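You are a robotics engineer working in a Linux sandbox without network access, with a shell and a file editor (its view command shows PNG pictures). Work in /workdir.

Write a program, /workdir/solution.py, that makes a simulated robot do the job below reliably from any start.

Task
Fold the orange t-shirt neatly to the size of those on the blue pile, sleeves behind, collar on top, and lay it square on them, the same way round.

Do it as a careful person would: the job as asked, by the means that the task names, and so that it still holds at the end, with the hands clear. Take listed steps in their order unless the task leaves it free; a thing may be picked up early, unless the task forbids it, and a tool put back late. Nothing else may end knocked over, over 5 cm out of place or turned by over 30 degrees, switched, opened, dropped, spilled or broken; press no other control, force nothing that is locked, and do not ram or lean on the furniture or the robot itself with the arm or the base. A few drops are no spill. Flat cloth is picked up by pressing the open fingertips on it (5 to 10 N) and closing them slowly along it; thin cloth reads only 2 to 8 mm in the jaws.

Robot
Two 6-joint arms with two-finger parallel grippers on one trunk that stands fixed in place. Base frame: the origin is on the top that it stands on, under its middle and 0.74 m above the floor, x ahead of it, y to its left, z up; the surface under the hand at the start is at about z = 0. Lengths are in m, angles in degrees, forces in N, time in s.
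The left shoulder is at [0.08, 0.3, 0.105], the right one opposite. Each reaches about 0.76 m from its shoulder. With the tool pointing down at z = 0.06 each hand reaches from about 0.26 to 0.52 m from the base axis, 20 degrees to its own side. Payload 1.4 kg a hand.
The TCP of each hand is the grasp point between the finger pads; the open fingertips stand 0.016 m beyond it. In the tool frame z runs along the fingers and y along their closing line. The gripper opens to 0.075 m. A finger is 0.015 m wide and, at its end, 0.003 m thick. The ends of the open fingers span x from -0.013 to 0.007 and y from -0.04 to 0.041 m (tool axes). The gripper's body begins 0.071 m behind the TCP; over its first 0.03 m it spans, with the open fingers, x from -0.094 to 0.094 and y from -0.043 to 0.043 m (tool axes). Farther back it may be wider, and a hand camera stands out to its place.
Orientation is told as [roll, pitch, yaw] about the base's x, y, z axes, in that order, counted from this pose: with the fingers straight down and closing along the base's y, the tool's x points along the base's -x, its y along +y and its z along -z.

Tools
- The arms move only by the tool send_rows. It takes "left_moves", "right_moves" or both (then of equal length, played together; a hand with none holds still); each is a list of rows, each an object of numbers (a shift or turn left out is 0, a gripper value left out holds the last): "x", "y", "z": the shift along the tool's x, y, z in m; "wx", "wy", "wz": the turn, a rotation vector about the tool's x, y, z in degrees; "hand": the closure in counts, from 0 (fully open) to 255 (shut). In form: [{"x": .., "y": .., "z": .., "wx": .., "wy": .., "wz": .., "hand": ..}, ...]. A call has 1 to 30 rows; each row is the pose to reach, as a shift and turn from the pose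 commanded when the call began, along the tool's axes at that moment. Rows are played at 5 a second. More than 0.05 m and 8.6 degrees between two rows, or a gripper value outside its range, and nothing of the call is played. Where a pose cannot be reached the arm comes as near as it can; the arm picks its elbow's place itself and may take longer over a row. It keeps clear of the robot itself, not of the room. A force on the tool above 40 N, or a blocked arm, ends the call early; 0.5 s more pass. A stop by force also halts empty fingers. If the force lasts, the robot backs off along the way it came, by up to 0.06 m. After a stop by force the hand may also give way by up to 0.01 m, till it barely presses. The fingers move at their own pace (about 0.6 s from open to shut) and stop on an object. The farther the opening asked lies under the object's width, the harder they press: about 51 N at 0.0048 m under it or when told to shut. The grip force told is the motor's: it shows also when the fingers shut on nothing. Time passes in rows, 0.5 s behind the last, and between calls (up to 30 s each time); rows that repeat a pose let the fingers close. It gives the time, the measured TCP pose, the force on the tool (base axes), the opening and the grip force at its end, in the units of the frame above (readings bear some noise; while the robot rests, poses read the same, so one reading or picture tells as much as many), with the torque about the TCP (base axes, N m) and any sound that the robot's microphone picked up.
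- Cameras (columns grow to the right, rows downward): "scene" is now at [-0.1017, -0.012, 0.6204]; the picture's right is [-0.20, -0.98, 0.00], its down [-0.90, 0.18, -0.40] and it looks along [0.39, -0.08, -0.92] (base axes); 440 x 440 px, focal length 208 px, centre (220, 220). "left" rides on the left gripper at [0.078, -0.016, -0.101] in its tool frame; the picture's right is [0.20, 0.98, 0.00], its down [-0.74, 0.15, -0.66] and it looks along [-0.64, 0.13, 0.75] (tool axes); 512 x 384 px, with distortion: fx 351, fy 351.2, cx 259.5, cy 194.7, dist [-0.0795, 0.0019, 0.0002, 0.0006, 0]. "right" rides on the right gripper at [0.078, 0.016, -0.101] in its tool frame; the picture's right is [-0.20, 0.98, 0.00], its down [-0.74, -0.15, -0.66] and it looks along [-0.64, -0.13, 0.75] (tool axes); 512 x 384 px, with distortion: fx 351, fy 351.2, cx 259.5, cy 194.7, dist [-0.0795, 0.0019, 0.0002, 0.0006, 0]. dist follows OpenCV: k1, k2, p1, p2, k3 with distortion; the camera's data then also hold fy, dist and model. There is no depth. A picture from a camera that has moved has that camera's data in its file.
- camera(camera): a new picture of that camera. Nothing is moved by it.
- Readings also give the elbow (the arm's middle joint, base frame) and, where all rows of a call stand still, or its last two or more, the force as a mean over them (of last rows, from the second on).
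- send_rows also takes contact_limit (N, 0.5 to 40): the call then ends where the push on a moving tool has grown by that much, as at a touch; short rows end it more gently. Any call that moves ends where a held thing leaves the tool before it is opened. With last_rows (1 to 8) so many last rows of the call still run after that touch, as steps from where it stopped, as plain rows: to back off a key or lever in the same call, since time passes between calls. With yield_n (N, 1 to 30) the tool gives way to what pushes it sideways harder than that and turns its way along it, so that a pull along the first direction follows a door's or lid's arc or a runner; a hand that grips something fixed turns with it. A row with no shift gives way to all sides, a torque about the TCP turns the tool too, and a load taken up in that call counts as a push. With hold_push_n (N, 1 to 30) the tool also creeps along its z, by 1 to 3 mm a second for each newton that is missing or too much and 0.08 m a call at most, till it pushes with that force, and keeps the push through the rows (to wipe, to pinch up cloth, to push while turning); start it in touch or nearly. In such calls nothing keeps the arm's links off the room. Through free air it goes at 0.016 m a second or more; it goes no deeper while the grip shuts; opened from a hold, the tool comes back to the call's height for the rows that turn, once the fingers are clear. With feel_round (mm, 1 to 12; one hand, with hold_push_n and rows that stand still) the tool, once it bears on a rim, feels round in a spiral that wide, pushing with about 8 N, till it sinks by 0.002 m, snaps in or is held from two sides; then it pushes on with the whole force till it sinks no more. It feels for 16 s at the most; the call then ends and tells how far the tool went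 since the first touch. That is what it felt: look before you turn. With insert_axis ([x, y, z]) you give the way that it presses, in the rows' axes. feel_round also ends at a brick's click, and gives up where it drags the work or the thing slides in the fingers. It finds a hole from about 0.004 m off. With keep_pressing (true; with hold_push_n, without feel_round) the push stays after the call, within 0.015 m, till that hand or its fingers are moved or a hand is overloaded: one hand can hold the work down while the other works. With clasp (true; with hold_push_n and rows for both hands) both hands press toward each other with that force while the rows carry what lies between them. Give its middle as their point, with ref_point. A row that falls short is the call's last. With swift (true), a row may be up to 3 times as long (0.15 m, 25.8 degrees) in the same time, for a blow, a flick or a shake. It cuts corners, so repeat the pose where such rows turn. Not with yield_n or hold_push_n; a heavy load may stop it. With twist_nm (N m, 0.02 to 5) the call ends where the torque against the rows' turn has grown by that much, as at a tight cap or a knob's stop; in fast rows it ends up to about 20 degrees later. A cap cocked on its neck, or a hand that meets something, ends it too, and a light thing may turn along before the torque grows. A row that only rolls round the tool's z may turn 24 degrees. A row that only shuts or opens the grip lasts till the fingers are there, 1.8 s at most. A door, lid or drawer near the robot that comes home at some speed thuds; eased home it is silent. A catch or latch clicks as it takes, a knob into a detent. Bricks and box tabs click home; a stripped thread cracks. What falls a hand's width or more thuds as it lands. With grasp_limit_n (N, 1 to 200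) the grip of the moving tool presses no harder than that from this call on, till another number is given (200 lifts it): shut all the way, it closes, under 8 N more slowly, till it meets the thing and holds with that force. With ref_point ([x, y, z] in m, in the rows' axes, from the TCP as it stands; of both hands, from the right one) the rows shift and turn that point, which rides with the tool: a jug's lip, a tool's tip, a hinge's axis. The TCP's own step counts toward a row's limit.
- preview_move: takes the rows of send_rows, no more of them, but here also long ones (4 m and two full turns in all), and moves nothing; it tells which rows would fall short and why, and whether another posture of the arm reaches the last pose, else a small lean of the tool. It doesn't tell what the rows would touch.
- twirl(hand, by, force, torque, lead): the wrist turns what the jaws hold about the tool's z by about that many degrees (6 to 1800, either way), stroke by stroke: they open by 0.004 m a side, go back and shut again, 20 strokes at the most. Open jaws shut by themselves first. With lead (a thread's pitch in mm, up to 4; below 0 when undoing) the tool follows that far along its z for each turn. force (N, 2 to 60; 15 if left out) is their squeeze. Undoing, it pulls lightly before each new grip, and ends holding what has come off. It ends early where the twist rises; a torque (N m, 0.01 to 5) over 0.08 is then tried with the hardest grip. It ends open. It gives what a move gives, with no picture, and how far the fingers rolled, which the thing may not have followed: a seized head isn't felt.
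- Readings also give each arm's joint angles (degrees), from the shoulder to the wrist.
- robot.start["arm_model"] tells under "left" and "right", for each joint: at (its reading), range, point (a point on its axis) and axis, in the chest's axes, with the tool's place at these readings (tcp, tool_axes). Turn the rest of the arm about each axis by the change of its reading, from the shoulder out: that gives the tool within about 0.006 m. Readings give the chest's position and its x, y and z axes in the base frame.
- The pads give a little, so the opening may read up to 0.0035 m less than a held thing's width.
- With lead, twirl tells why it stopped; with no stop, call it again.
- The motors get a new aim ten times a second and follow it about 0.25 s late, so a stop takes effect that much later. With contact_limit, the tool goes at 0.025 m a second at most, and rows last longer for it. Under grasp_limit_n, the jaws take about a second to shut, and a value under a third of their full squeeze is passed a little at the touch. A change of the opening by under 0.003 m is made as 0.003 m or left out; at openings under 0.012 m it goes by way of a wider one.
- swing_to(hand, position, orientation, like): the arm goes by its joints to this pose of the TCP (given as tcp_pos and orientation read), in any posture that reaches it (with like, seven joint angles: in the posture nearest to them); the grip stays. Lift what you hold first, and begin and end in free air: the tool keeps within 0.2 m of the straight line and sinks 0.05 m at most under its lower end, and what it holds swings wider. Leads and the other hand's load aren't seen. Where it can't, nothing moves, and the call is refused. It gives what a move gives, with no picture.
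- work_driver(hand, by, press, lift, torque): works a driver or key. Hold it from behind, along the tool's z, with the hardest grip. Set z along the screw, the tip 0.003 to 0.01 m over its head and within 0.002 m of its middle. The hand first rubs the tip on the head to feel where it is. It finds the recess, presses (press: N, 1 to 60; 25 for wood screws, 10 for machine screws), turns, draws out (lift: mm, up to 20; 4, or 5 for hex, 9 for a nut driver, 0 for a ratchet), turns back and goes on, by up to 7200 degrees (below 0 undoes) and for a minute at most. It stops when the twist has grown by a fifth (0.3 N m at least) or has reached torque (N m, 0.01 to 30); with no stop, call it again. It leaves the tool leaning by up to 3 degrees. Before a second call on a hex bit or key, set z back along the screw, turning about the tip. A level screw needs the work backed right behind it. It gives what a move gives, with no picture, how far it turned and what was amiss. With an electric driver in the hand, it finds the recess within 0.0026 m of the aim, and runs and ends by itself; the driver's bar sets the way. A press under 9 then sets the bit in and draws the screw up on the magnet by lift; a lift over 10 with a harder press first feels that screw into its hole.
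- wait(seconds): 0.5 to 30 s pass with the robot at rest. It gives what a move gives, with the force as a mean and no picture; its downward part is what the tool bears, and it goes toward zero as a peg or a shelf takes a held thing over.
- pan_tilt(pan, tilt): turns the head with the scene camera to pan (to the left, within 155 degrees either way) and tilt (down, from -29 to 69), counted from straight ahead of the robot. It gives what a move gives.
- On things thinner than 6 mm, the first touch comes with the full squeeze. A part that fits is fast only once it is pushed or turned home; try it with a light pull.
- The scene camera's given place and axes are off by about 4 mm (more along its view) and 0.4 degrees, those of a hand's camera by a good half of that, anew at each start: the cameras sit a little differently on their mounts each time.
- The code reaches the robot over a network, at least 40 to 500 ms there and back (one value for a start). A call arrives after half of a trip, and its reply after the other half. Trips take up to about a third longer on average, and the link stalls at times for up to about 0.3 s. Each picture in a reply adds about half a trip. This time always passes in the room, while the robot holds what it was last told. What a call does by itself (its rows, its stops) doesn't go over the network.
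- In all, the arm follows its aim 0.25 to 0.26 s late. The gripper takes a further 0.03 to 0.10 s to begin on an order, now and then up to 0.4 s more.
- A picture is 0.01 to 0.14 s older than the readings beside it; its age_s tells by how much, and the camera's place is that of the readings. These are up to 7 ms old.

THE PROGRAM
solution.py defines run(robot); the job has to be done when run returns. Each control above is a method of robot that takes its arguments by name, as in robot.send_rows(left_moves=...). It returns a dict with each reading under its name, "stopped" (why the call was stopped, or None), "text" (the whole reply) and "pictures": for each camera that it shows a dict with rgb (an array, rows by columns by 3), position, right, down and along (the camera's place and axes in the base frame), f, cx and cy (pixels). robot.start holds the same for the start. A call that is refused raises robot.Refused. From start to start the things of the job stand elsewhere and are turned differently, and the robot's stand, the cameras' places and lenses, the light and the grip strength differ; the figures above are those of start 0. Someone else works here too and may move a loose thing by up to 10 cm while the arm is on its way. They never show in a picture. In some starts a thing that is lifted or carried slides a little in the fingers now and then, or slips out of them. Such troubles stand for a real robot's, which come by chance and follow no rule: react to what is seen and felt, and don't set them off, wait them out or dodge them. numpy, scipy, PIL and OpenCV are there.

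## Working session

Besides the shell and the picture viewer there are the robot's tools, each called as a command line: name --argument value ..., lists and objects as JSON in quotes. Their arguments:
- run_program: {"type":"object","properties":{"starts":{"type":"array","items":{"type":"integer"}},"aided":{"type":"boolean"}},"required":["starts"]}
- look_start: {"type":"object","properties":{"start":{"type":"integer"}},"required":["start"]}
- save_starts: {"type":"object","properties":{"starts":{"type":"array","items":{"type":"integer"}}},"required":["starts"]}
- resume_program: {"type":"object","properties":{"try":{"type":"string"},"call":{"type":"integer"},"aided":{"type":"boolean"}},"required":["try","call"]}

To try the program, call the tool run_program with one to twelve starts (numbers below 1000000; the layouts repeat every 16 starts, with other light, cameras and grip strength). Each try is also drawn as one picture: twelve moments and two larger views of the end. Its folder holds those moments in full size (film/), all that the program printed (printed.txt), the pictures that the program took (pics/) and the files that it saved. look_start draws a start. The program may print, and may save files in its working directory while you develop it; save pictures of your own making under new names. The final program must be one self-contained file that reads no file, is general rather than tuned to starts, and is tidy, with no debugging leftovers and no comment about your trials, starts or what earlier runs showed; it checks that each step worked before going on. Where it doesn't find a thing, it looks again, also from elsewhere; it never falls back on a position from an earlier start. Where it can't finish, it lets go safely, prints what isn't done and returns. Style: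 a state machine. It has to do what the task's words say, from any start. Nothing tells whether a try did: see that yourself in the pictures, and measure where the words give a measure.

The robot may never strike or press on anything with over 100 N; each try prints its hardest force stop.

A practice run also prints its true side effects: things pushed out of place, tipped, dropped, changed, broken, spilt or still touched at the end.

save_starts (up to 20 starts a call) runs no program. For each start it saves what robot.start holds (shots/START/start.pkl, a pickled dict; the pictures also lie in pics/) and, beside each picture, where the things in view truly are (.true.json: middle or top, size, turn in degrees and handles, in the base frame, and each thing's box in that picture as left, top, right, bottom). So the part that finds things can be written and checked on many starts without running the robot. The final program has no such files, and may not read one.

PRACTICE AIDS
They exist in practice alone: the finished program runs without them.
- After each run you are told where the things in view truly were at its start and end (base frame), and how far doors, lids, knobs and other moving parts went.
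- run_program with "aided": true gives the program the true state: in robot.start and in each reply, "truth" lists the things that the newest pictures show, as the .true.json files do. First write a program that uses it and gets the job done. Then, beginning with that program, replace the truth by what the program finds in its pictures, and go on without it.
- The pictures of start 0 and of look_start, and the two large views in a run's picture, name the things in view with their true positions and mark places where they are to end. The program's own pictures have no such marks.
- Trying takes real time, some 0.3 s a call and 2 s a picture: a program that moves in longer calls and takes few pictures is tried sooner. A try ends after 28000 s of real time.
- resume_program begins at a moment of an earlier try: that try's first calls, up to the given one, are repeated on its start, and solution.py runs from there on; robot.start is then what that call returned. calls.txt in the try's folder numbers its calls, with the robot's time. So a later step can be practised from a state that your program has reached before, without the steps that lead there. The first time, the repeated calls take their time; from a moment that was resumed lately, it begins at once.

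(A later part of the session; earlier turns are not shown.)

```bash
cd /workdir; cat src/a_arm.py src/b_see.py
```

```text
import itertools

import cv2
import numpy as np
from scipy import ndimage, optimize
from scipy.spatial.transform import Rotation

# ---------------------------------------------------------------- the arms

SIDES = ("left", "right")
SIGN = {"left": 1, "right": -1}
ARM_BASE = {"left": np.array([0.06, 0.3]), "right": np.array([0.06, -0.3])}
SHOULDER = np.array([0.02, 0.105])          # out from the first axis, and up
UPPER_ARM, FOREARM, FOREARM_BEND = 0.264, 0.2522, np.radians(13.76)
WRIST_LINK = 0.074
TIP_BEYOND_TCP = 0.016
WRIST_TO_TIP = np.array([0.044, 0.0, 0.166 + TIP_BEYOND_TCP])   # tool axes
JOINT_LOW = np.radians([-140, -60, 20, -85, -80, -114])
JOINT_HIGH = np.radians([140, 115, 168, 85, 80, 114])
TOOL_DOWN = np.diag([-1.0, 1.0, -1.0])
TOOL_AHEAD = np.array([[0.0, 0, 1], [0, 1, 0], [-1, 0, 0]])
FULL_OPENING = 0.075
ELBOW_SIDEWAYS = 0.365                      # the elbows may always go this far out
GRIPPER_BALLS = np.array([[0, 0.035, -0.015], [0, -0.035, -0.015], [-0.078, 0.052, -0.073], [-0.078, -0.052, -0.073],
                          [-0.06, 0, -0.1], [-0.01, 0.055, -0.085], [-0.01, -0.055, -0.085], [0.087, -0.02, -0.122],
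                          [-0.045, 0, -0.176]])          # of the left hand; the right one mirrors it
ARM_RADII = np.array([0.018, 0.018, 0.019, 0.019, 0.036, 0.018, 0.018, 0.016, 0.041,    # gripper
                      0.042, 0.049, 0.09, 0.08])                                        # wrist, upper arm
HULL_BALLS = np.array([[0, 0, -0.1], [-0.075, 0.035, -0.1], [-0.075, -0.035, -0.1], [0.08, 0, -0.124], -WRIST_TO_TIP])
HULL_RADII = np.array([0.05, 0.025, 0.025, 0.028, 0.048])                               # housing, camera, wrist
ARM_ROOM = 0.006                            # kept free between the arms
HEAD_POST = np.array([[0.024, 0, 0], [-0.194, 0, 0.5]])
ROW_TURN = np.radians(8.1)
STATION_GAPS = (0.05, 0.017)                # the wrist is checked this often along a path; more often where it is tight
WRIST_OFFSETS = np.radians(np.stack(np.meshgrid(
    np.arange(-50, 121, 10), np.arange(-45, 46, 15), np.arange(-45, 46, 15)), -1).reshape(-1, 3))


class Trouble(Exception):
    """A step that cannot be carried out as planned."""


def unit(v):
    v = np.asarray(v, float)
    return v / (np.linalg.norm(v, axis=-1, keepdims=True) + 1e-12)


def heading(v):
    return np.arctan2(v[..., 1], v[..., 0])


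def direction(angle):
    return np.stack([np.cos(angle), np.sin(angle)], -1)


def left_of(v):
    return np.asarray(v)[..., ::-1] * [-1, 1]


def at(xy, z):
    return np.insert(np.asarray(xy, float), 2, z, axis=-1)


def turned(axis, angle):
    return Rotation.from_rotvec(unit(axis) * np.asarray(angle, float)[..., None]).as_matrix()


def nearest_turn(angle, to):
    return to + (angle - to + np.pi) % (2 * np.pi) - np.pi


def resampled(values, given, wanted):
    return np.stack([np.interp(wanted, given, column) for column in values.T], -1)


def tool_frame(yaw, tilt):
    """Tool axes with the fingers leaning by tilt toward yaw and closing level, across yaw."""
    angles = np.stack(np.broadcast_arrays(-np.asarray(tilt, float), yaw), -1)
    return Rotation.from_euler("yz", angles).as_matrix() @ TOOL_DOWN


def solve_arm(side, tip, frame):
    """Closed-form inverse kinematics for any number of poses: joints, reachable, elbow, wrist."""
    wrist = tip - frame @ WRIST_TO_TIP
    out = wrist[..., :2] - ARM_BASE[side]
    swing = np.arctan2(out[..., 1], out[..., 0])
    ahead = np.stack([np.cos(swing), np.sin(swing), 0 * swing], -1)
    across = np.stack([-np.sin(swing), np.cos(swing), 0 * swing], -1)
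    fingers = frame[..., 2]
    splay = np.arcsin(np.clip((fingers * across).sum(-1), -1, 1))
    pitch = np.arctan2(fingers[..., 2], (fingers * ahead).sum(-1))
    r = np.linalg.norm(out, axis=-1) - WRIST_LINK * np.cos(pitch) - SHOULDER[0]
    z = wrist[..., 2] - WRIST_LINK * np.sin(pitch) - SHOULDER[1]
    cos_bend = (r * r + z * z - UPPER_ARM ** 2 - FOREARM ** 2) / (2 * UPPER_ARM * FOREARM)
    bend = np.arccos(np.clip(cos_bend, -1, 1))
    upper = np.arctan2(z, r) + np.arctan2(FOREARM * np.sin(bend), UPPER_ARM + FOREARM * np.cos(bend))
    fore = upper - bend - FOREARM_BEND
    below = ahead * np.sin(pitch)[..., None] - np.cos(pitch)[..., None] * [0, 0, 1]
    roll = np.arctan2(-(frame[..., 1] * below).sum(-1), (frame[..., 0] * below).sum(-1))
    joints = np.stack([swing, np.pi / 2 - upper, bend + FOREARM_BEND, fore - pitch, splay, roll], -1)
    elbow = at(ARM_BASE[side], SHOULDER[1]) + ahead * (SHOULDER[0] + UPPER_ARM * np.cos(upper))[..., None]
    elbow[..., 2] += UPPER_ARM * np.sin(upper)
    reachable = ((joints > JOINT_LOW) & (joints < JOINT_HIGH)).all(-1) & (np.abs(cos_bend) < 0.96)
    return joints, reachable, elbow, wrist


def distance_to_segment(points, a, b):
    along, offset = (b - a)[..., None, :], points - a[..., None, :]
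    t = np.clip((offset * along).sum(-1) / (along * along).sum(-1), 0, 1)
    return np.linalg.norm(offset - t[..., None] * along, axis=-1)


def balls_on_hand(tip, frame, centres):
    return tip[..., None, :] + np.swapaxes(frame @ centres.T, -1, -2)


def arm_balls(side, tip, frame):
    joints, _, elbow, wrist = solve_arm(side, tip, frame)
    swing, pitch = joints[..., 0], np.pi / 2 - joints[..., 1:4].sum(-1)
    link = np.stack([np.cos(swing) * np.cos(pitch), np.sin(swing) * np.cos(pitch), np.sin(pitch)], -1)
    back = np.stack([-np.cos(swing) * np.sin(pitch), -np.sin(swing) * np.sin(pitch), np.cos(pitch)], -1)
    upper_arm = elbow + 0.6 * (at(ARM_BASE[side], SHOULDER[1]) - elbow)
    gripper = balls_on_hand(tip, frame, GRIPPER_BALLS * [1, SIGN[side], 1])
    return np.concatenate([gripper, np.stack([wrist + 0.065 * back, wrist - 0.072 * link, elbow, upper_arm], -2)], -2)


def room_between(balls, others):
    """The gap between two arms, each given by its balls."""
    gaps = np.linalg.norm(balls[..., :, None, :] - others[..., None, :, :], axis=-1)
    return (gaps - ARM_RADII[:, None] - ARM_RADII).min((-1, -2))


def room_to_body(side, balls):
    """How far the hand stays from its arm's foot, column and upper arm, and from the head's post."""
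    foot, shoulder = at(ARM_BASE[side], 0.016), at(ARM_BASE[side], SHOULDER[1])
    hand, elbow = balls[..., :9, :], balls[..., 11, :]
    gaps = np.minimum.reduce([distance_to_segment(hand, foot + [-0.011, 0.06, 0], foot + [-0.011, -0.06, 0]) - 0.064,
                              distance_to_segment(hand, foot, shoulder) - 0.057,
                              distance_to_segment(hand, shoulder, elbow) - 0.052,
                              distance_to_segment(hand, *HEAD_POST) - 0.039])
    wrist = distance_to_segment(balls[..., 9:11, :], *HEAD_POST) - 0.039
    return (np.concatenate([gaps, wrist], -1) - ARM_RADII[:11]).min(-1)


class Oblong:
    """A rectangle on the table; axis points along its length."""

    def __init__(self, centre, axis, length, width):
        self.centre, self.axis, self.length, self.width = np.asarray(centre, float), unit(axis), length, width

    def point(self, along, across):
        return self.centre + along * self.axis + across * left_of(self.axis)

    def own(self, xy):
        return (xy - self.centre) @ np.c_[self.axis, left_of(self.axis)]

    def corners(self):
        return self.point(np.array([[0.5], [0.5], [-0.5], [-0.5]]) * self.length, np.array([[0.5], [-0.5], [-0.5], [0.5]]) * self.width)

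    def moved(self, centre, axis):
        return Oblong(centre, axis, self.length, self.width)

    def distance(self, xy):
        """Distance from its border, negative inside."""
        beyond = np.abs(self.own(xy)) - [self.length / 2, self.width / 2]
        return np.linalg.norm(np.maximum(beyond, 0), axis=-1) + np.minimum(beyond.max(-1), 0)


class Table:
    """What stands round the hands: the top with its edges, the room at the sides, and the pile."""

    def __init__(self):
        self.far, self.edge, self.room = 0.5, dict.fromkeys(SIDES, 0.4), dict.fromkeys(SIDES, 0.42)
        self.pile, self.pile_top = None, 0.042

    def inside(self, xy):
        return np.minimum.reduce([self.far - xy[..., 0], self.edge["left"] - xy[..., 1], self.edge["right"] + xy[..., 1]])

    def floor(self, xy):
        return self.pile_top * (self.pile.distance(xy) < 0)

    def usable(self, side, tip, frame):
        _, reachable, elbow, _ = solve_arm(side, tip, frame)
        hull = balls_on_hand(tip, frame, HULL_BALLS)
        gaps = [hull[..., 2], self.room["left"] - hull[..., 1], self.room["right"] + hull[..., 1]]
        if self.pile is not None:
            gaps.append(np.hypot(np.maximum(self.pile.distance(hull[..., :2]), 0),
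                                 np.maximum(hull[..., 2] - self.pile_top, 0)) - 0.008)
        clear = (np.min(gaps, 0) - HULL_RADII).min(-1) > 0.006
        clear &= SIGN[side] * elbow[..., 1] < max(ELBOW_SIDEWAYS, self.room[side] - 0.06)
        return reachable & clear & (room_to_body(side, arm_balls(side, tip, frame)) > 0.015)


def wrist_angles(side, tip, frame):
    """Pitch in the arm's plane, splay out of it and roll, the last two kept within their ranges."""
    joints = solve_arm(side, tip, frame)[0]
    pitch = np.pi / 2 - joints[1] - joints[2] - joints[3]
    return np.r_[pitch, np.clip(joints[4:], JOINT_LOW[4:] + 1e-3, JOINT_HIGH[4:] - 1e-3)]


def wrist_frame(side, tip, angles):
    local = Rotation.from_euler("YZX", angles.reshape(-1, 3) * [-1, 1, 1]).as_matrix() @ TOOL_AHEAD
    local = local.reshape(*angles.shape, 3)
    out = tip[..., :2] - ARM_BASE[side]
    aside = np.clip((local @ WRIST_TO_TIP)[..., 1] / np.linalg.norm(out, axis=-1), -1, 1)
    swing = np.arctan2(out[..., 1], out[..., 0]) - np.arcsin(aside)
    return Rotation.from_euler("z", swing.reshape(-1, 1)).as_matrix().reshape(local.shape) @ local


def eased_wrist(table, side, tips, wanted, others):
    """Wrist angles along a path that keep it in reach and clear, as near to the wanted ones as may be."""
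    angles = wanted[1:, None] + WRIST_OFFSETS
    spots = np.broadcast_to(tips[1:, None], angles.shape)
    frames = wrist_frame(side, spots, angles)
    usable = table.usable(side, spots, frames)
    offsets, totals, trail = np.zeros((1, 3)), np.zeros(1), []
    for k, good in enumerate(usable):
        if not good.any():
            raise Trouble(f"the {side} hand cannot reach {tips[k + 1].round(3)}")
        options = WRIST_OFFSETS[good]
        cost = (options ** 2).sum(-1) * (10 if tips[k + 1, 2] < 0.03 else 1)
        if others is not None:
            room = room_between(arm_balls(side, spots[k, good], frames[k, good]), others[k + 1])
            cost = cost + 400 * np.maximum(0, ARM_ROOM + 0.012 - room)
        best = cost.argsort()[:150]
        steps = totals[:, None] + 4 * ((offsets[:, None] - options[best]) ** 2).sum(-1)
        offsets, totals = options[best], steps.min(0) + cost[best]
        trail.append((offsets, steps.argmin(0)))
    eased, choice = wanted.copy(), totals.argmin()
    for k in range(len(trail), 0, -1):
        eased[k] += trail[k - 1][0][choice]
        choice = trail[k - 1][1][choice]
    return eased


def other(side):
    return SIDES[1 - SIDES.index(side)]


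class Hands:
    """Moves the fingertips along paths in the base frame and keeps track of the commanded poses."""

    def __init__(self, robot, table):
        self.robot, self.table = robot, table
        self.reading = robot.start
        self.aim = {side: self.measured(side) for side in SIDES}
        self.opening = dict.fromkeys(SIDES, FULL_OPENING)
        self.adrift = set(SIDES)            # hands whose aims are taken from readings, so some millimetres off

    def measured(self, side):
        frame = Rotation.from_euler("xyz", self.reading[side + "_orientation"], degrees=True).as_matrix() @ TOOL_DOWN
        return np.array(self.reading[side + "_tcp_pos"]) + TIP_BEYOND_TCP * frame[:, 2], frame

    def tip(self, side):
        return self.aim[side][0].copy()

    def lag(self, side):
        return self.aim[side][0] - self.measured(side)[0]

    def width(self, side):
        return self.reading[side + "_gripper_width"]

    def holds(self, side):
        return self.opening[side] == 0 and self.width(side) > 0.0004

    def picture(self, camera):
        return self.robot.camera(camera=camera)["pictures"][camera]

    def swing(self, side, tip, frame):
        angles = Rotation.from_matrix(frame @ TOOL_DOWN).as_euler("xyz", degrees=True)
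        tcp = tip - TIP_BEYOND_TCP * frame[:, 2]
        self.reading = self.robot.swing_to(hand=side, position=tcp.tolist(), orientation=angles.tolist())
        self.aim[side] = (tip, frame)
        self.adrift.discard(side)

    def plan(self, paths, step=0.045, swift=False):
        """Rows for paths: per hand, equally many waypoints (tip, frame or None, opening or None)."""
        waypoints = {side: self._states(side, path) for side, path in paths.items()}
        for gap in STATION_GAPS:
            states = self._timed(waypoints, gap, step, swift)
            if self._room(states).min() > min(ARM_ROOM, self._room({}).min() - 0.002):
                return {side: list(zip(*self._poses(side, state), state[:, 6])) for side, state in states.items()}
        raise Trouble("the arms would come too near each other")

    def _timed(self, states, gap, step, swift):
        """The eased states, one for each row."""
        lengths = np.max([np.linalg.norm(np.diff(state[:, :3], axis=0), axis=1) for state in states.values()], 0)
        corners = np.r_[0, np.cumsum(np.ceil(lengths / gap + 1e-6))].astype(int)
        states = {side: resampled(state, corners, np.arange(corners[-1] + 1)) for side, state in states.items()}
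        self._ease(states)
        fine = np.linspace(0, corners[-1], 8 * corners[-1] + 1)
        sizes = np.max([self._row_sizes(side, resampled(state, np.arange(len(state)), fine), step, swift)
                        for side, state in states.items()], 0)
        progress = np.r_[0, np.cumsum(sizes + 1e-6)]
        marks = [np.linspace(a, b, int(b - a + 0.999) + 1 + (b - a < 1e-3))[1:]
                 for a, b in zip(progress[8 * corners[:-1]], progress[8 * corners[1:]])]
        times = np.interp(np.concatenate(marks), progress, fine)
        return {side: resampled(state, np.arange(len(state)), times) for side, state in states.items()}

    def can_follow(self, paths):
        try:
            return bool(self.plan(paths))
        except Trouble:
            return False

    def _states(self, side, path):
        """Tip, wrist angles and opening: as they are now, then at each waypoint."""
        (tip, frame), opening = self.aim[side], self.opening[side]
        states = [np.r_[tip, wrist_angles(side, tip, frame), opening]]
        for tip, new_frame, new_opening in path:
            frame = frame if new_frame is None else new_frame
            opening = opening if new_opening is None else new_opening
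            states.append(np.r_[tip, wrist_angles(side, np.asarray(tip, float), frame), opening])
        return np.array(states)

    @staticmethod
    def _poses(side, state):
        return state[:, :3], wrist_frame(side, state[:, :3], state[:, 3:6])

    def _balls(self, side, states):
        return arm_balls(side, *(self._poses(side, states[side]) if side in states else self.aim[side]))

    def _room(self, states):
        return room_between(*(self._balls(side, states) for side in SIDES))

    def _ease(self, states):
        """Turns the wrists away from what was asked where the reach or the other arm needs it."""
        wanted = {side: state[:, 3:6].copy() for side, state in states.items()}
        for side, state in states.items():
            if not self.table.usable(side, *self._poses(side, state[1:])).all():
                state[:, 3:6] = eased_wrist(self.table, side, state[:, :3], wanted[side], None)
        for side in 2 * list(states):
            if self._room(states)[1:].min() > ARM_ROOM + 0.004:
                return
            others = np.broadcast_to(self._balls(other(side), states), (len(states[side]), len(ARM_RADII), 3))
            states[side][:, 3:6] = eased_wrist(self.table, side, states[side][:, :3], wanted[side], others)

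    def _row_sizes(self, side, state, step, swift):
        tips, frames = self._poses(side, state)
        shifts = np.linalg.norm(np.diff(tips - TIP_BEYOND_TCP * frames[:, :, 2], axis=0), axis=1)
        turns = Rotation.from_matrix(np.swapaxes(frames[:-1], 1, 2) @ frames[1:]).magnitude()
        return np.maximum(shifts / step, turns / (3 * ROW_TURN if swift else ROW_TURN))

    def follow(self, paths, step=0.045, swift=False):
        self.play(self.plan(paths, step, swift), swift)

    def play(self, rows, swift=False):
        for first in range(0, len(next(iter(rows.values()))), 30):
            call = {"swift": True} if swift else {}
            for side, part in rows.items():
                part = part[first:first + 30]
                call[side + "_moves"] = [self._row(side, *pose) for pose in part]
                self.aim[side], self.opening[side] = part[-1][:2], part[-1][2]
            self.reading = self.robot.send_rows(**call)
            astray = max(np.linalg.norm(self.lag(side)) for side in rows) > 0.05
            if self.reading["stopped"] or astray or "out of reach" in self.reading["text"]:
                self.adrift.update(rows)
                self.aim.update({side: self.measured(side) for side in rows})
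                raise Trouble(f"a move ended early: {self.reading['stopped'] or 'it fell short'}")

    def _row(self, side, tip, frame, opening):
        tip0, frame0 = self.aim[side]
        shift = frame0.T @ (tip - tip0 - TIP_BEYOND_TCP * (frame - frame0)[:, 2])
        turn = Rotation.from_matrix(frame0.T @ frame).as_rotvec(degrees=True)
        values = [*shift, *turn, np.clip(255 * (1 - opening / FULL_OPENING), 0, 255)]
        return dict(zip(("x", "y", "z", "wx", "wy", "wz", "hand"), map(float, values)))
# ---------------------------------------------------------------- seeing

CELL = 0.002                                # the top view's grid
MAP_X, MAP_Y = 0.8, 0.6                     # its far and left borders
MAP_SHAPE = (420, 600)
FINGER_HULL = np.array([[x, y, z] for z, xs, ys in ((0.0, (-0.004, 0.004), (-0.001, 0.004)),
                                                    (-0.075, (-0.02, 0.02), (-0.001, 0.026)))
                        for x in xs for y in ys])


def to_cell(xy):
    """Column and row of the top view."""
    xy = np.asarray(xy, float)
    return np.stack([MAP_Y - xy[..., 1], MAP_X - xy[..., 0]], -1) / CELL


def from_cell(cell):
    cell = np.asarray(cell, float)
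    return np.stack([MAP_X - cell[..., 1] * CELL, MAP_Y - cell[..., 0] * CELL], -1)


MAP_XY = from_cell(np.stack(np.meshgrid(np.arange(MAP_SHAPE[1]), np.arange(MAP_SHAPE[0])), -1))


def project(picture, points):
    ray = points - picture["position"]
    depth = np.maximum(ray @ picture["along"], 1e-3)
    x, y = ray @ picture["right"] / depth, ray @ picture["down"] / depth
    if "dist" in picture:
        r2 = np.minimum(x * x + y * y, 2.0)
        bulge = 1 + picture["dist"][0] * r2 + picture["dist"][1] * r2 * r2
        x, y = x * bulge, y * bulge
    return np.stack([picture["cx"] + picture["f"] * x, picture["cy"] + picture.get("fy", picture["f"]) * y], -1)


def top_view(picture, height):
    """The picture as a map of the level plane at that height."""
    pixels = project(picture, np.dstack([MAP_XY, np.full(MAP_SHAPE, height)])) - 0.5
    return cv2.remap(np.ascontiguousarray(picture["rgb"]), pixels.astype(np.float32), None, cv2.INTER_CUBIC)


def disc(radius):
    return cv2.getStructuringElement(cv2.MORPH_ELLIPSE, (2 * radius + 1, 2 * radius + 1))


def largest_patch(mask):
    count, labels, stats, _ = cv2.connectedComponentsWithStats(mask.astype(np.uint8))
    if count < 2:
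        return np.zeros(mask.shape, bool)
    return labels == 1 + stats[1:, cv2.CC_STAT_AREA].argmax()


def is_orange(view):
    r, g, b = np.moveaxis(view.astype(np.float32), -1, 0)
    return (r - b > 0.42 * r) & (r - g > 0.27 * r) & (r > 35)


def is_blue(view):
    r, g, b = np.moveaxis(view.astype(np.float32), -1, 0)
    return (b - r > 0.4 * b) & (b > 50)


def orange_patch(view):
    closed = cv2.morphologyEx(is_orange(view).astype(np.uint8), cv2.MORPH_CLOSE, disc(2))
    return ndimage.binary_fill_holes(largest_patch(closed))


def blue_patch(view):
    opened = cv2.morphologyEx(is_blue(view).astype(np.uint8), cv2.MORPH_OPEN, disc(2))
    return ndimage.binary_fill_holes(largest_patch(opened))


def finger_pixels(picture, tip, frame, opening):
    """Where the hand's own fingers cover its picture."""
    covered = np.zeros(picture["rgb"].shape[:2], np.uint8)
    for sign in (-1, 1):
        corners = FINGER_HULL * [1, sign, 1] + [0, sign * opening / 2, 0]
        outline = cv2.convexHull(project(picture, tip + corners @ frame.T).astype(np.int32))
        cv2.fillConvexPoly(covered, outline, 1)
    return cv2.dilate(covered, disc(5)) > 0


def seen_shift(picture, hidden, coloured, patch, height, spot):
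    """How far from its place in the patch a hand's camera sees the outline round this spot, and how well it fits."""
    signs = np.where(coloured(picture["rgb"]), 1.0, -1.0) * ~hidden
    seen = top_view({**picture, "rgb": signs.astype(np.float32)}, height)
    seen *= np.exp(-((MAP_XY - spot) ** 2).sum(-1) / (2 * 0.04 ** 2))
    search, reach = 16, 45
    centre = tuple(np.round(to_cell(spot)).astype(float))
    window = cv2.getRectSubPix(seen, (2 * reach + 1,) * 2, centre)
    outline = cv2.getRectSubPix(np.where(patch, 1, -1).astype(np.float32), (2 * (reach + search) + 1,) * 2, centre)
    cells = np.stack(np.meshgrid(*[np.arange(-search, search + 1)] * 2), -1)
    score = cv2.matchTemplate(outline, window, cv2.TM_CCORR) - 0.35 * (cells ** 2).sum(-1)
    return CELL * cells.reshape(-1, 2)[score.argmax()][::-1], score.max() / (np.abs(window).sum() + 1e-6)


def sample(grid, xy):
    cell = np.round(to_cell(xy)).astype(int)
    return grid[cell[..., 1].clip(0, MAP_SHAPE[0] - 1), cell[..., 0].clip(0, MAP_SHAPE[1] - 1)]


def is_dark(view):
    """Dark as the grippers are, and the floor."""
    near = (np.abs(MAP_XY - [0.27, 0]) < [0.17, 0.35]).all(-1)
    return view.max(-1) < 0.5 * np.percentile(view[near, 1], 70)


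def matched(body, spots, signs, evidence, reach, turn, reluctance):
    """The body, shifted and turned so that its spots (in its own axes) agree best with a map of evidence."""
    evidence, best = cv2.GaussianBlur(evidence.astype(np.float32), (0, 0), 1.5), np.zeros(3)
    for scale, steps in ((1, 21), (0.2, 15)):
        shifts, turns = np.linspace(-1, 1, steps) * reach * scale, np.linspace(-1, 1, 9) * turn * scale
        changes = best + np.stack(np.meshgrid(shifts, shifts, turns), -1).reshape(-1, 3)
        axes = direction(heading(body.axis) + changes[:, 2:])
        places = body.centre + changes[:, None, :2] + spots[:, :1] * axes + spots[:, 1:] * left_of(axes)
        scores = (sample(evidence, places) * signs).mean(-1) - reluctance * np.linalg.norm(changes * [1, 1, 0.08], axis=1)
        best = changes[scores.argmax()]
    return body.moved(body.centre + best[:2], direction(heading(body.axis) + best[2]))


def signed_distance(mask):
    """Distance to the mask's border in m, positive inside."""
    inside = cv2.distanceTransform(mask.astype(np.uint8), cv2.DIST_L2, 5)
    outside = cv2.distanceTransform((~mask).astype(np.uint8), cv2.DIST_L2, 5)
    return (inside - outside + np.where(mask, -0.5, 0.5)) * CELL
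```

```bash
cd /workdir; cat src/c_things.py src/d_moves.py
```

```text
# ---------------------------------------------------------------- the things on the table

# Half the outline of a t-shirt lying flat: u to the wearer's left, v from the neck's tips toward the hem.
HALF_SHIRT = np.array([[0.0, 0.012], [0.035, 0.009], [0.055, 0.0], [0.075, 0.015], [0.135, 0.041], [0.19, 0.07],
                       [0.25, 0.108], [0.196, 0.18], [0.16, 0.168], [0.16, 0.425]])
SHIRT_OUTLINE = np.vstack([HALF_SHIRT, HALF_SHIRT[:0:-1] * [-1, 1]])
SHIRT_LENGTH, SHIRT_MIDDLE = 0.425, np.array([0.0, 0.2])
CLOTH_TOP = 0.006
PACKET_LEVELS = np.array([0.008, 0.02])     # the folded shirt's edges lie between these heights
PILE_RIM = np.array([0.037, 0.024])         # what the neck and the rounded edges add to the pile's length and width


def points_along(polygon, gap):
    ring = np.vstack([polygon, polygon[:1]])
    way = np.r_[0, np.cumsum(np.linalg.norm(np.diff(ring, axis=0), axis=1))]
    return resampled(ring, way, np.arange(0, way[-1], gap))


def filled(polygon):
    return cv2.fillPoly(np.zeros(MAP_SHAPE, np.uint8), [np.round(8 * to_cell(polygon)).astype(np.int32)], 1, shift=3) > 0


def outline_of(patch):
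    contours = cv2.findContours(patch.astype(np.uint8), cv2.RETR_EXTERNAL, cv2.CHAIN_APPROX_NONE)[0]
    return from_cell(max(contours, key=len)[:, 0])


SHIRT_RIM = points_along(SHIRT_OUTLINE, 0.008)


def measure_table(table, picture):
    """Finds how far the robot's own top goes, and whether floor shows beside it, so that no wall stands there."""
    view = cv2.blur(top_view(picture, 0.0), (3, 3))
    bare = ~cv2.dilate((is_orange(view) | is_blue(view)).astype(np.uint8), disc(5)).astype(bool)
    x, y = MAP_XY[:, 0, 0], MAP_XY[0, :, 1]
    middle = np.abs(y) < 0.25
    colour = np.log(view + 1.0)
    colour -= np.median(colour[bare & middle & ((x > 0.12) & (x < 0.4))[:, None]], axis=0)
    bright = colour[..., 1] > -0.6
    alike = bright & (np.abs(colour[..., 0] - colour[..., 2]) < 0.075)
    ahead = (alike | ~bare)[:, middle].mean(1) > 0.3
    table.far = x[~ahead & (x > 0.3)].min(initial=0.7)
    rows = (x > 0.15) & (x < table.far)
    aside = (alike | ~bare)[rows].mean(0) > 0.4
    for side, sign in SIGN.items():
        table.edge[side] = np.abs(y[~aside & (sign * y > 0.25)]).min(initial=0.5)
        floor = ~bright[x > 0.17][:, np.abs(sign * y - table.edge[side] - 0.05) < 0.03].any(1)
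        table.room[side] = table.edge[side] + (0.11 if floor.mean() > 0.12 else -0.01)


def enclosing_oblong(points, toward):
    """The tightest rectangle round most of the points, its axis the nearest to toward."""
    axes = direction(heading(np.asarray(toward)) + np.radians(np.arange(-45, 45, 0.5)))
    spans = [np.percentile(points @ way.T, [1.5, 98.5], axis=0) for way in (axes, left_of(axes))]
    best = ndimage.gaussian_filter1d(np.ptp(spans[0], axis=0) * np.ptp(spans[1], axis=0), 3, mode="wrap").argmin()
    (along, across), axis = (span[:, best] for span in spans), axes[best]
    return Oblong(along.mean() * axis + across.mean() * left_of(axis), axis, np.ptp(along) / 0.97, np.ptp(across) / 0.97)


def find_pile(picture, top):
    """The blue pile, its axis pointing to the collar; None where it isn't seen."""
    view = top_view(picture, top)
    footprint = blue_patch(view) & blue_patch(top_view(picture, top / 3))
    if footprint.sum() * CELL ** 2 < 0.02:
        return None
    pile = enclosing_oblong(MAP_XY[footprint][::3], [1, 0])
    if pile.width > pile.length:
        pile = Oblong(pile.centre, left_of(pile.axis), pile.width, pile.length)
    shade = np.log(view[..., 2] + 1.0)
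    seams = np.maximum(cv2.GaussianBlur(shade, (0, 0), 3) - cv2.GaussianBlur(shade, (0, 0), 1), 0) ** 2
    along, across = np.moveaxis(pile.own(MAP_XY), -1, 0)
    inner = (signed_distance(footprint) > 0.016) & (np.abs(across) < 0.055)
    marks = [seams[inner & (np.abs(sign * along - 0.27 * pile.length) < 0.025)].mean() for sign in (1, -1)]
    axis = pile.axis * np.sign(marks[0] - marks[1])
    return Oblong(pile.centre + 0.004 * axis, axis, pile.length + PILE_RIM[0], pile.width + PILE_RIM[1])


def track_pile(picture, pile, top):
    """The pile where the blue that shows now puts it; cloth or a hand may hide any part of it."""
    view = top_view(picture, top)
    blue = is_blue(view) & is_blue(top_view(picture, top / 3))
    bare = ~(is_blue(view) | is_orange(view) | is_dark(view))
    spots = np.stack(np.meshgrid(*[np.linspace(-0.475, 0.475, 20)] * 2), -1).reshape(-1, 2)
    spots = spots * ([pile.length, pile.width] - PILE_RIM) - [0.004, 0]
    return matched(pile, spots, 1, blue - 0.5 * bare, 0.12, np.radians(32), 1.5)


def corners_of(patch):
    """The patch's protruding corners: where each is, the way into the cloth, and how sharp it is (0 to 1)."""
    outline, weights = outline_of(patch), disc(18) / disc(18).sum()
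    cover = cv2.filter2D(patch.astype(np.float32), -1, weights)
    centres = cv2.filter2D(MAP_XY * patch[..., None], -1, weights)
    share = ndimage.gaussian_filter1d(sample(cover, outline), 2, mode="wrap")
    tips = (share == ndimage.minimum_filter1d(share, 41, mode="wrap")) & (share < 0.47)
    return [(tip, unit(sample(centres, tip) / sample(cover, tip) - tip), np.clip((0.47 - part) / 0.2, 0, 1))
            for tip, part in zip(outline[tips], share[tips])]


def print_shows(view, patch):
    """Whether the pale print on the shirt's chest is to be seen."""
    red, blue = view[..., 0] + 1.0, view[..., 2]
    whole = cv2.morphologyEx(patch.astype(np.uint8), cv2.MORPH_CLOSE, disc(6)) > 0
    pale = (1 - blue / red < 0.6 * np.median((1 - blue / red)[patch])) & (red > 0.9 * np.median(red[patch]))
    return (pale & (signed_distance(whole) > 0.005)).sum() * CELL ** 2 > 0.0002


class Shirt:
    """The flat shirt's outline laid over the cloth in a top view, so that as much of their borders agree as can."""

    def __init__(self, view, expected=None, face_up=None):
        self.patch = orange_patch(view)
        self.depth = signed_distance(self.patch)
        fits = [self._refined(*guess) for guess in self._guesses(expected)]
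        self.score, self.neck, self.down = max(fits, key=lambda fit: fit[0])
        self.face_up = print_shows(view, self.patch) if face_up is None else face_up
        self.across = left_of(self.down) * (1 if self.face_up else -1)

    def point(self, uv):
        return self.neck + np.asarray(uv) @ [self.across, self.down]

    def own(self, xy):
        return (xy - self.neck) @ np.c_[self.across, self.down]

    def shows(self, uv, radius, within=0.011):
        """The share of the outline round this point that is seen as the cloth's border."""
        near = SHIRT_RIM[np.linalg.norm(SHIRT_RIM - uv, axis=1) < radius]
        return (np.abs(sample(self.depth, self.point(near))) < within).mean()

    def _guesses(self, expected):
        coarse, half = 3 * CELL, 52
        cloth = cv2.resize(self.patch.astype(np.float32), None, fx=1 / 3, fy=1 / 3, interpolation=cv2.INTER_AREA)
        cloth = np.pad(cloth, half)
        offsets = -coarse * np.stack(np.meshgrid(*[np.arange(-half, half + 1)] * 2, indexing="ij"), -1)
        found = []
        angles = np.radians(np.arange(0, 360, 4)) if expected is None else heading(expected) + np.radians(np.arange(-15, 16, 3))
        for down in direction(angles):
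            weights = shirt_weights(offsets @ np.c_[left_of(down), down] + SHIRT_MIDDLE)
            _, score, _, cell = cv2.minMaxLoc(cv2.matchTemplate(cloth, weights.astype(np.float32), cv2.TM_CCORR))
            found.append((score, from_cell(3 * np.array(cell) + 1) - SHIRT_MIDDLE[1] * down, heading(down)))
        scores = np.array([guess[0] for guess in found])
        peaks = np.flatnonzero(scores == ndimage.maximum_filter1d(scores, 7, mode="wrap"))
        return [found[k][1:] for k in peaks[np.argsort(-scores[peaks])[:3]]]

    def _refined(self, neck, angle):
        cloth = MAP_XY[::2, ::2][self.patch[::2, ::2]]

        def misfit(change):
            down = direction(angle + 5 * change[2])
            return -shirt_weights((cloth - neck - change[:2]) @ np.c_[left_of(down), down]).sum() * (2 * CELL) ** 2

        best = optimize.minimize(misfit, np.zeros(3), method="Nelder-Mead", options={
            "initial_simplex": 0.005 * np.vstack([np.zeros(3), np.eye(3)]), "xatol": 3e-4, "fatol": 1e-3})
        return -best.fun, neck + best.x[:2], direction(angle + 5 * best.x[2])


def weights_by_depth(depth, blur=0.009):
    """Cloth counts just inside the outline and against outside it: summed up, the metres of border that agree."""
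    return depth / blur ** 2 * np.exp(-0.5 * (depth / blur) ** 2) - 40 * np.clip(-depth / 0.02 - 0.5, 0, 1)


SHIRT_WEIGHTS = weights_by_depth(signed_distance(filled(SHIRT_OUTLINE + [0.4, -0.2])))


def shirt_weights(uv):
    cells = to_cell(uv + [0.4, -0.2])
    return ndimage.map_coordinates(SHIRT_WEIGHTS, [cells[..., 1], cells[..., 0]], order=1, mode="nearest")


def orange_between(picture, levels):
    return np.logical_and.reduce([orange_patch(top_view(picture, level)) for level in levels])


class Folded(Oblong):
    """The folded shirt as the scene camera sees it, its axis the nearest to toward."""

    def __init__(self, picture, levels, toward):
        self.patch = orange_between(picture, levels)
        if self.patch.sum() * CELL ** 2 < 0.005:
            raise Trouble("the shirt is not to be seen")
        box = enclosing_oblong(MAP_XY[self.patch][::3], toward)
        super().__init__(box.centre, box.axis, box.length, box.width)
        self.fill = self.patch.sum() * CELL ** 2 / (self.length * self.width)
        self.overhang = self.distance(outline_of(self.patch)).max()

    def neat(self, lengths, widths):
        return (lengths[0] < self.length < lengths[1] and widths[0] < self.width < widths[1]
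                and self.fill > 0.92 and self.overhang < 0.018)

    def found_again(self, picture, floor, guess, share):
        """Where it lies now, told by the outline of this share of it, from its rear end on."""
        cells = MAP_XY[::3, ::3]
        rim = (np.abs(signed_distance(self.patch)[::3, ::3]) < 0.024) & (self.own(cells)[..., 0] < (share - 0.5) * self.length)
        evidence = np.where(orange_between(picture, floor + PACKET_LEVELS), 1,
                            is_dark(top_view(picture, floor + PACKET_LEVELS.mean())) - 1)
        return matched(self.moved(guess.centre, guess.axis), self.own(cells[rim]), 2.0 * self.patch[::3, ::3][rim] - 1,
                       evidence, 0.06, np.radians(24), 0.3)


# ---------------------------------------------------------------- handling cloth

PRESS_Z = -0.004                            # aimed at this far under the top, the fingertips press with 5 to 10 N
PRESS_LAG = (0.003, 0.022)                  # and stay above their aim by this much, and this share of their reach
HEAP_TOP = 0.025
ROLL_LIMIT = np.radians(105)
HANG_CLEAR, SWING_OUT = 0.055, 0.02         # hanging cloth clears the table by this; it is swung out beyond its place
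CROSS_TRAVEL = 0.31                         # from the shoulders' foremost point to their last; it sets the packet's length
CROSS_ARC = ((CROSS_TRAVEL, 0.13), (0.2, 0.175), (0.1, 0.15), (0.03, 0.08), (0, 0.032))     # way still to go, height


def azimuth(side, xy):
    return heading(np.asarray(xy)[..., :2] - ARM_BASE[side])


def wrist_pose(side, tip, pitch, roll=0.0):
    return tip, wrist_frame(side, tip, np.array([pitch, 0.0, roll]))


PARKED = {side: wrist_pose(side, np.array([0.4, 0.31 * SIGN[side], 0.34]), np.radians(-22)) for side in SIDES}


def park(hands, sides=SIDES):
    """Takes the hands up and out of the scene camera's way."""
    sides = [side for side in sides if side in hands.adrift or np.linalg.norm(hands.tip(side) - PARKED[side][0]) > 0.002]
    up = {side: [(at(hands.tip(side)[:2], max(hands.tip(side)[2], 0.15)), None, FULL_OPENING)] for side in sides}
    away = {side: up[side] + [(*PARKED[side], None)] for side in sides}
    if not hands.adrift & set(sides) and sides and hands.can_follow(away):
        hands.follow(away, step=0.12, swift=True)
    elif sides and hands.can_follow(up):
        hands.follow(up)
    for side in sorted(sides, key=lambda side: -SIGN[side] * hands.tip(side)[1]):
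        if side in hands.adrift or np.linalg.norm(hands.measured(side)[0] - PARKED[side][0]) > 0.025:
            hands.swing(side, *PARKED[side])


class Grip:
    """A pinch at a spot. At a border one finger stays on the spot and the other sweeps in from outside."""

    def __init__(self, spot, inward, opening=0.048, slack=90, border=True, floor=0.0):
        self.spot, self.inward, self.opening, self.slack, self.border = spot, unit(inward), opening, slack, border
        self.frame, self.floor = None, floor

    def tip(self, frame, opening, z):
        closing = frame[..., 1]
        return at(self.spot, self.floor + z) - closing * (closing[..., :2] @ self.inward)[..., None] * self.border * opening / 2

    def pose(self, opening, z):
        return self.tip(self.frame, opening, z), self.frame, opening

    def choices(self, table, side, goal, turn):
        """The frames that can make it, with their costs; later the hand is to come to each goal, turned by its turn."""
        twist, flip, tilt = (np.radians(values.ravel()) for values in np.meshgrid(
            np.linspace(-self.slack, self.slack, 2 * int(np.ceil(self.slack / 15)) + 1), (-90, 90), np.arange(-50, 51, 5)))
        lean = turned(-at(left_of(self.inward), 0), np.radians(4) * self.border)
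        frames = lean @ tool_frame(heading(self.inward) + twist + flip, tilt)
        tips = self.tip(frames, self.opening, 0.0)
        usable = table.usable(side, tips, frames) & table.usable(side, tips + [0, 0, 0.04], frames)
        fingers = balls_on_hand(tips, frames, np.array([[0, sign * (self.opening / 2 + out), -up] for sign in (-1, 1)
                                                        for out, up in ((0, 0), (0.01, table.pile_top))]))
        usable &= (table.pile.distance(fingers[..., :2]).min(-1) > 0.014) | (self.floor >= table.pile_top)
        usable &= table.inside(fingers[:, ::2, :2]).min(-1) > 0.003
        roll = solve_arm(side, tips, frames)[0][:, 5]
        later_rolls = roll[:, None] - turn + azimuth(side, goal) - azimuth(side, self.spot)
        excess = np.maximum(0, np.abs(later_rolls).max(-1) - ROLL_LIMIT)
        costs = 2 * tilt ** 2 + 0.3 * np.abs(tilt) + 0.6 * np.abs(twist) + 0.02 * roll ** 4 + 0.4 * excess + 0.5 * excess ** 2
        best = [k for k in costs.argsort() if usable[k]][:120]
        if not best:
            raise Trouble(f"the {side} hand cannot pinch at {self.spot.round(3)}")
        return frames[best], costs[best]


def choose_frames(hands, grips, goals, turn=0.0):
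    """Gives each grip the frame that suits it, the two arms clear of each other; returns the cost of them."""
    for grip in grips.values():             # the outer finger has to stand on the table too
        grip.spot = grip.spot + grip.inward * grip.border * np.clip(0.012 - hands.table.inside(grip.spot - grip.opening * grip.inward), 0, 0.04)
    options = {side: grips[side].choices(hands.table, side, goals[side], turn) if side in grips
               else (hands.aim[side][1][None], np.zeros(1)) for side in SIDES}
    balls = {side: arm_balls(side, grips[side].tip(frames, 0, 0.01) if side in grips
                             else hands.tip(side)[None], frames) for side, (frames, _) in options.items()}
    room = room_between(balls["left"][:, None], balls["right"])
    costs = options["left"][1][:, None] + options["right"][1] + 60 * np.maximum(0, 0.03 - room)
    best = np.unravel_index(costs.argmin(), costs.shape)
    if room[best] < 2 * ARM_ROOM:
        raise Trouble("the hands would be in each other's way")
    for side, k in zip(SIDES, best):
        if side in grips:
            grips[side].frame = options[side][0][k]
    return costs[best]


def pinch(hands, grips, patch):
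    """Each hand looks at its spot, presses its open fingertips on it and closes them; an empty one tries again."""
    hands.follow({side: [grip.pose(grip.opening, z) for z in (0.12, 0.07)] for side, grip in grips.items()},
                 step=0.12, swift=True)
    waiting = dict(grips)
    for attempt in range(3):
        hands.follow({side: [grip.pose(grip.opening, 0.032)] for side, grip in waiting.items()})
        for side, grip in waiting.items():
            if attempt > 0:
                grip.spot = grip.spot + 0.009 * grip.inward * grip.border
            elif patch is not None:
                grip.spot = sighted(hands, side, grip.spot, patch, grip.floor + CLOTH_TOP)
        press = dict.fromkeys(waiting, PRESS_Z - 0.002 * attempt)
        hands.follow({side: [grip.pose(grip.opening, z) for z in (0.03, 0.015, 0.005, press[side], press[side])]
                      for side, grip in waiting.items()})
        hands.robot.note("touch", {s: (hands.lag(s).round(4).tolist(), hands.reading[s + "_ft_force"][2]) for s in waiting})  # DBG
        for side, grip in waiting.items():
            wanted = np.polyval(PRESS_LAG[::-1], np.linalg.norm(grip.spot - ARM_BASE[side])) * (1 + 0.2 * attempt)
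            press[side] -= np.clip(wanted + hands.lag(side)[2], -0.012, 0.008 if patch is not None else 0.0)
        steps = int(max(grip.opening for grip in waiting.values()) / 0.0095) + 1
        hands.follow({side: [grip.pose(opening, press[side]) for opening in np.linspace(grip.opening, 0, steps + 1)[1:]]
                      + [grip.pose(0, z) for z in (press[side] + 0.0015, press[side] + 0.003, max(press[side], 0) + 0.006, 0.022)]
                      for side, grip in waiting.items()})
        hands.robot.note("held", {s: hands.width(s) for s in waiting})  # DBG
        waiting = {side: grip for side, grip in grips.items() if not hands.holds(side)}
        if not waiting:
            return
    raise Trouble("the fingers keep closing on nothing")


def sighted(hands, side, spot, patch, height):
    """Where this hand has to be sent to come to the spot, as its own camera sees it."""
    picture = hands.picture(side)
    hidden = finger_pixels(picture, *hands.measured(side), hands.width(side))
    shift, fit = seen_shift(picture, hidden, is_orange, patch, height, spot)
    hands.robot.note("shift", side, shift, "fit %.2f" % fit, "lag", hands.lag(side).round(4), "tilt %.0f" % np.degrees(np.arccos(-hands.aim[side][1][2, 2])))  # DBG
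    if fit < 0.3:
        raise Trouble("the shirt is no longer where it was seen")
    return spot + shift + 0.5 * hands.lag(side)[:2]


def let_go(hands, sides, gap=0.028):
    paths = {}
    for side in sides:
        tip, fingers = hands.tip(side), hands.aim[side][1][:, 2]
        paths[side] = [(tip - back * fingers + [0, 0, up], None, opening) for back, up, opening in (
            (0, 0.002, gap), (0.008, 0.003, gap), (0.03, 0.005, gap), (0.04, 0.035, 0.06))]
    hands.follow(paths)


def fold_over(hands, inward, reach):
    """Carries each pinched edge in an arc over a line that lies reach inward of it."""
    paths = {}
    for side, radius in reach.items():
        spot, frame, radius = hands.tip(side)[:2], hands.aim[side][1], radius - 0.004
        lean = np.radians(30) if radius < 0.08 else 0.0
        paths[side] = [(at(spot + radius * (1 - np.cos(angle)) * inward, 0.012 + 0.8 * radius * np.sin(angle)),
                        turned(at(left_of(inward), 0), lean * angle / np.pi) @ frame, None)
                       for angle in np.radians(np.arange(30, 181, 30))]
    hands.follow({side: paths.get(side, [(hands.tip(side), None, None)] * 6) for side in SIDES}, step=0.03)


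def trial_paths(goals, frames, way):
    """The last of the shoulders' way in the cross fold, for the empty hands."""
    return {side: [(at(goals[side] - back * way, z), frames[side], 0.02) for back, z in ((0.05, 0.13), (0.025, 0.085), (0, 0.04))]
            for side in SIDES}


def sight_goals(hands, goals, frames, way, patch):
    """The empty hands try the places that they are to come to later; returns the corrected places."""
    paths = trial_paths(goals, frames, way)
    hands.follow({side: path[:-1] for side, path in paths.items()}, step=0.12, swift=True)
    hands.follow({side: path[-1:] for side, path in paths.items()})
    seen = {side: sighted(hands, side, goals[side], patch, CLOTH_TOP) for side in SIDES}
    hands.follow({side: [(at(goals[side], 0.1), None, None)] for side in SIDES}, step=0.12, swift=True)
    return seen


def cross_paths(grips, advance, goals, frames):
    """The shoulders' way in the cross fold: up and forward, which draws the strip along, then back over it."""
    paths = {}
    for side, goal in goals.items():
        first, taut = grips[side].spot + advance, 0.005 * unit(goal - goals[other(side)])
        paths[side] = [(at(grips[side].spot, 0.05), None, None)] + [
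            (at(goal + taut + back / CROSS_TRAVEL * (first - goal), z), frames[side] if back <= 0.1 else None, None)
            for back, z in CROSS_ARC]
    return paths


def stroke(hands, side, grip, end):
    """Feels for the cloth's top with the open fingers and brushes along just above it."""
    hands.follow({side: [grip.pose(grip.opening, z) for z in (0.12, 0.05)]}, step=0.12, swift=True)
    hands.follow({side: [grip.pose(grip.opening, z) for z in (0.03, 0.015, 0.004, 0.004)]})
    level = hands.measured(side)[0][2] + 0.008
    hands.follow({side: [(at(spot, level + up), None, None)
                         for spot, up in ((grip.spot, 0.003), (grip.spot, 0), (end, 0), (end, 0.035))]}, step=0.02)


class Held:
    """Cloth in the hands. A station gives their middle, its height, the slant of their line from y, and the pitch."""

    def __init__(self, hands, sides):
        self.hands, self.sides = hands, sides
        tips = np.array([hands.tip(side)[:2] for side in sides])
        self.middle, self.span = tips.mean(0), np.linalg.norm(tips[0] - tips[-1])
        self.slant = heading(-left_of(tips[0] - tips[-1])) if len(sides) == 2 else 0.0
        self.rolls = {side: wrist_angles(side, *hands.aim[side])[2] - azimuth(side, hands.tip(side)) + self.slant
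                      for side in sides}

    def paths(self, stations):
        paths = {side: [] for side in self.sides}
        for middle, z, slant, pitch in stations:
            for side in self.sides:
                tip = at(middle + SIGN[side] * self.span / 2 * left_of(direction(slant)), z)
                roll = np.clip(self.rolls[side] + azimuth(side, tip) - slant, -ROLL_LIMIT, ROLL_LIMIT)
                paths[side].append((*wrist_pose(side, tip, np.radians(pitch), roll), None))
        return paths

    def go(self, stations, step=0.045, swift=False):
        self.hands.follow(self.paths(stations), step, swift)

    def whole(self):
        return all(self.hands.holds(side) for side in self.sides)

    def measured_span(self):
        return np.linalg.norm(self.hands.measured("left")[0] - self.hands.measured("right")[0])

    def pull_taut(self, station, step):
        """Widens the span till the arms lag behind it."""
        while len(self.sides) == 2 and self.whole() and self.span < 0.55:
            self.hands.robot.note("span %.3f lag %.4f" % (self.span, self.span - self.measured_span()))  # DBG
            if self.span - self.measured_span() > 0.011:
                self.span = self.measured_span() + 0.001
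                return
            self.span += step
            self.go([station])

    def hang(self, lay, depth, step):
        """Lifts the cloth free of the table and pulls it taut."""
        middle = np.array([0.4, np.clip(lay.middle[1], -0.08, 0.08)])
        station = (middle, depth + HANG_CLEAR, 0.5 * lay.slant, -25)
        self.go([(self.middle, 0.12, self.slant, -80),
                 ((self.middle + middle) / 2, 0.75 * depth, (self.slant + station[2]) / 2, -45), station], 0.07, swift=True)
        self.pull_taut(station, step)

    def lay_down(self, lay, depth):
        """Shakes the cloth out, swings its lower end outward and draws it flat toward the robot."""
        top, start = depth + HANG_CLEAR, max(depth - 0.145, 0.2)
        for short in (0, 0.02, 0.04, 0.07, 0.1):
            far = depth + SWING_OUT - short
            strokes = [(start, top - drop, -25) for drop in (0, 0.09, 0, 0.09, 0, 0, 0)]
            strokes += [(out, top, -25) for out in np.linspace(start, far, 4)[1:]]
            strokes += [(min(z + 0.003, far - 0.75 * (top - z)), z, np.interp(z, (0.08, top), (-80, -25)))
                        for z in np.linspace(top, 0.09, round(top / 0.06))[1:]]
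            strokes += [(0.055, 0.055, -83), (0.027, 0.03, -87), (0.01, 0.017, -91), (0.0, 0.006, -95)]
            try:
                rows = self.hands.plan(self.paths([(lay.middle + out * direction(lay.slant), z, lay.slant, pitch)
                                                   for out, z, pitch in strokes]), 0.1, swift=True)
            except Trouble as trouble:
                self.hands.robot.note("lay shortened", short, trouble)  # DBG
                self.span -= short / 4
                continue
            self.hands.robot.note("lay", lay.middle.round(3), np.degrees(lay.slant).round(), "depth %.3f" % depth, len(strokes), len(rows[self.sides[0]]))  # DBG
            return self.hands.play(rows, swift=True)
        raise Trouble("the cloth cannot be laid where there is room for it")
```

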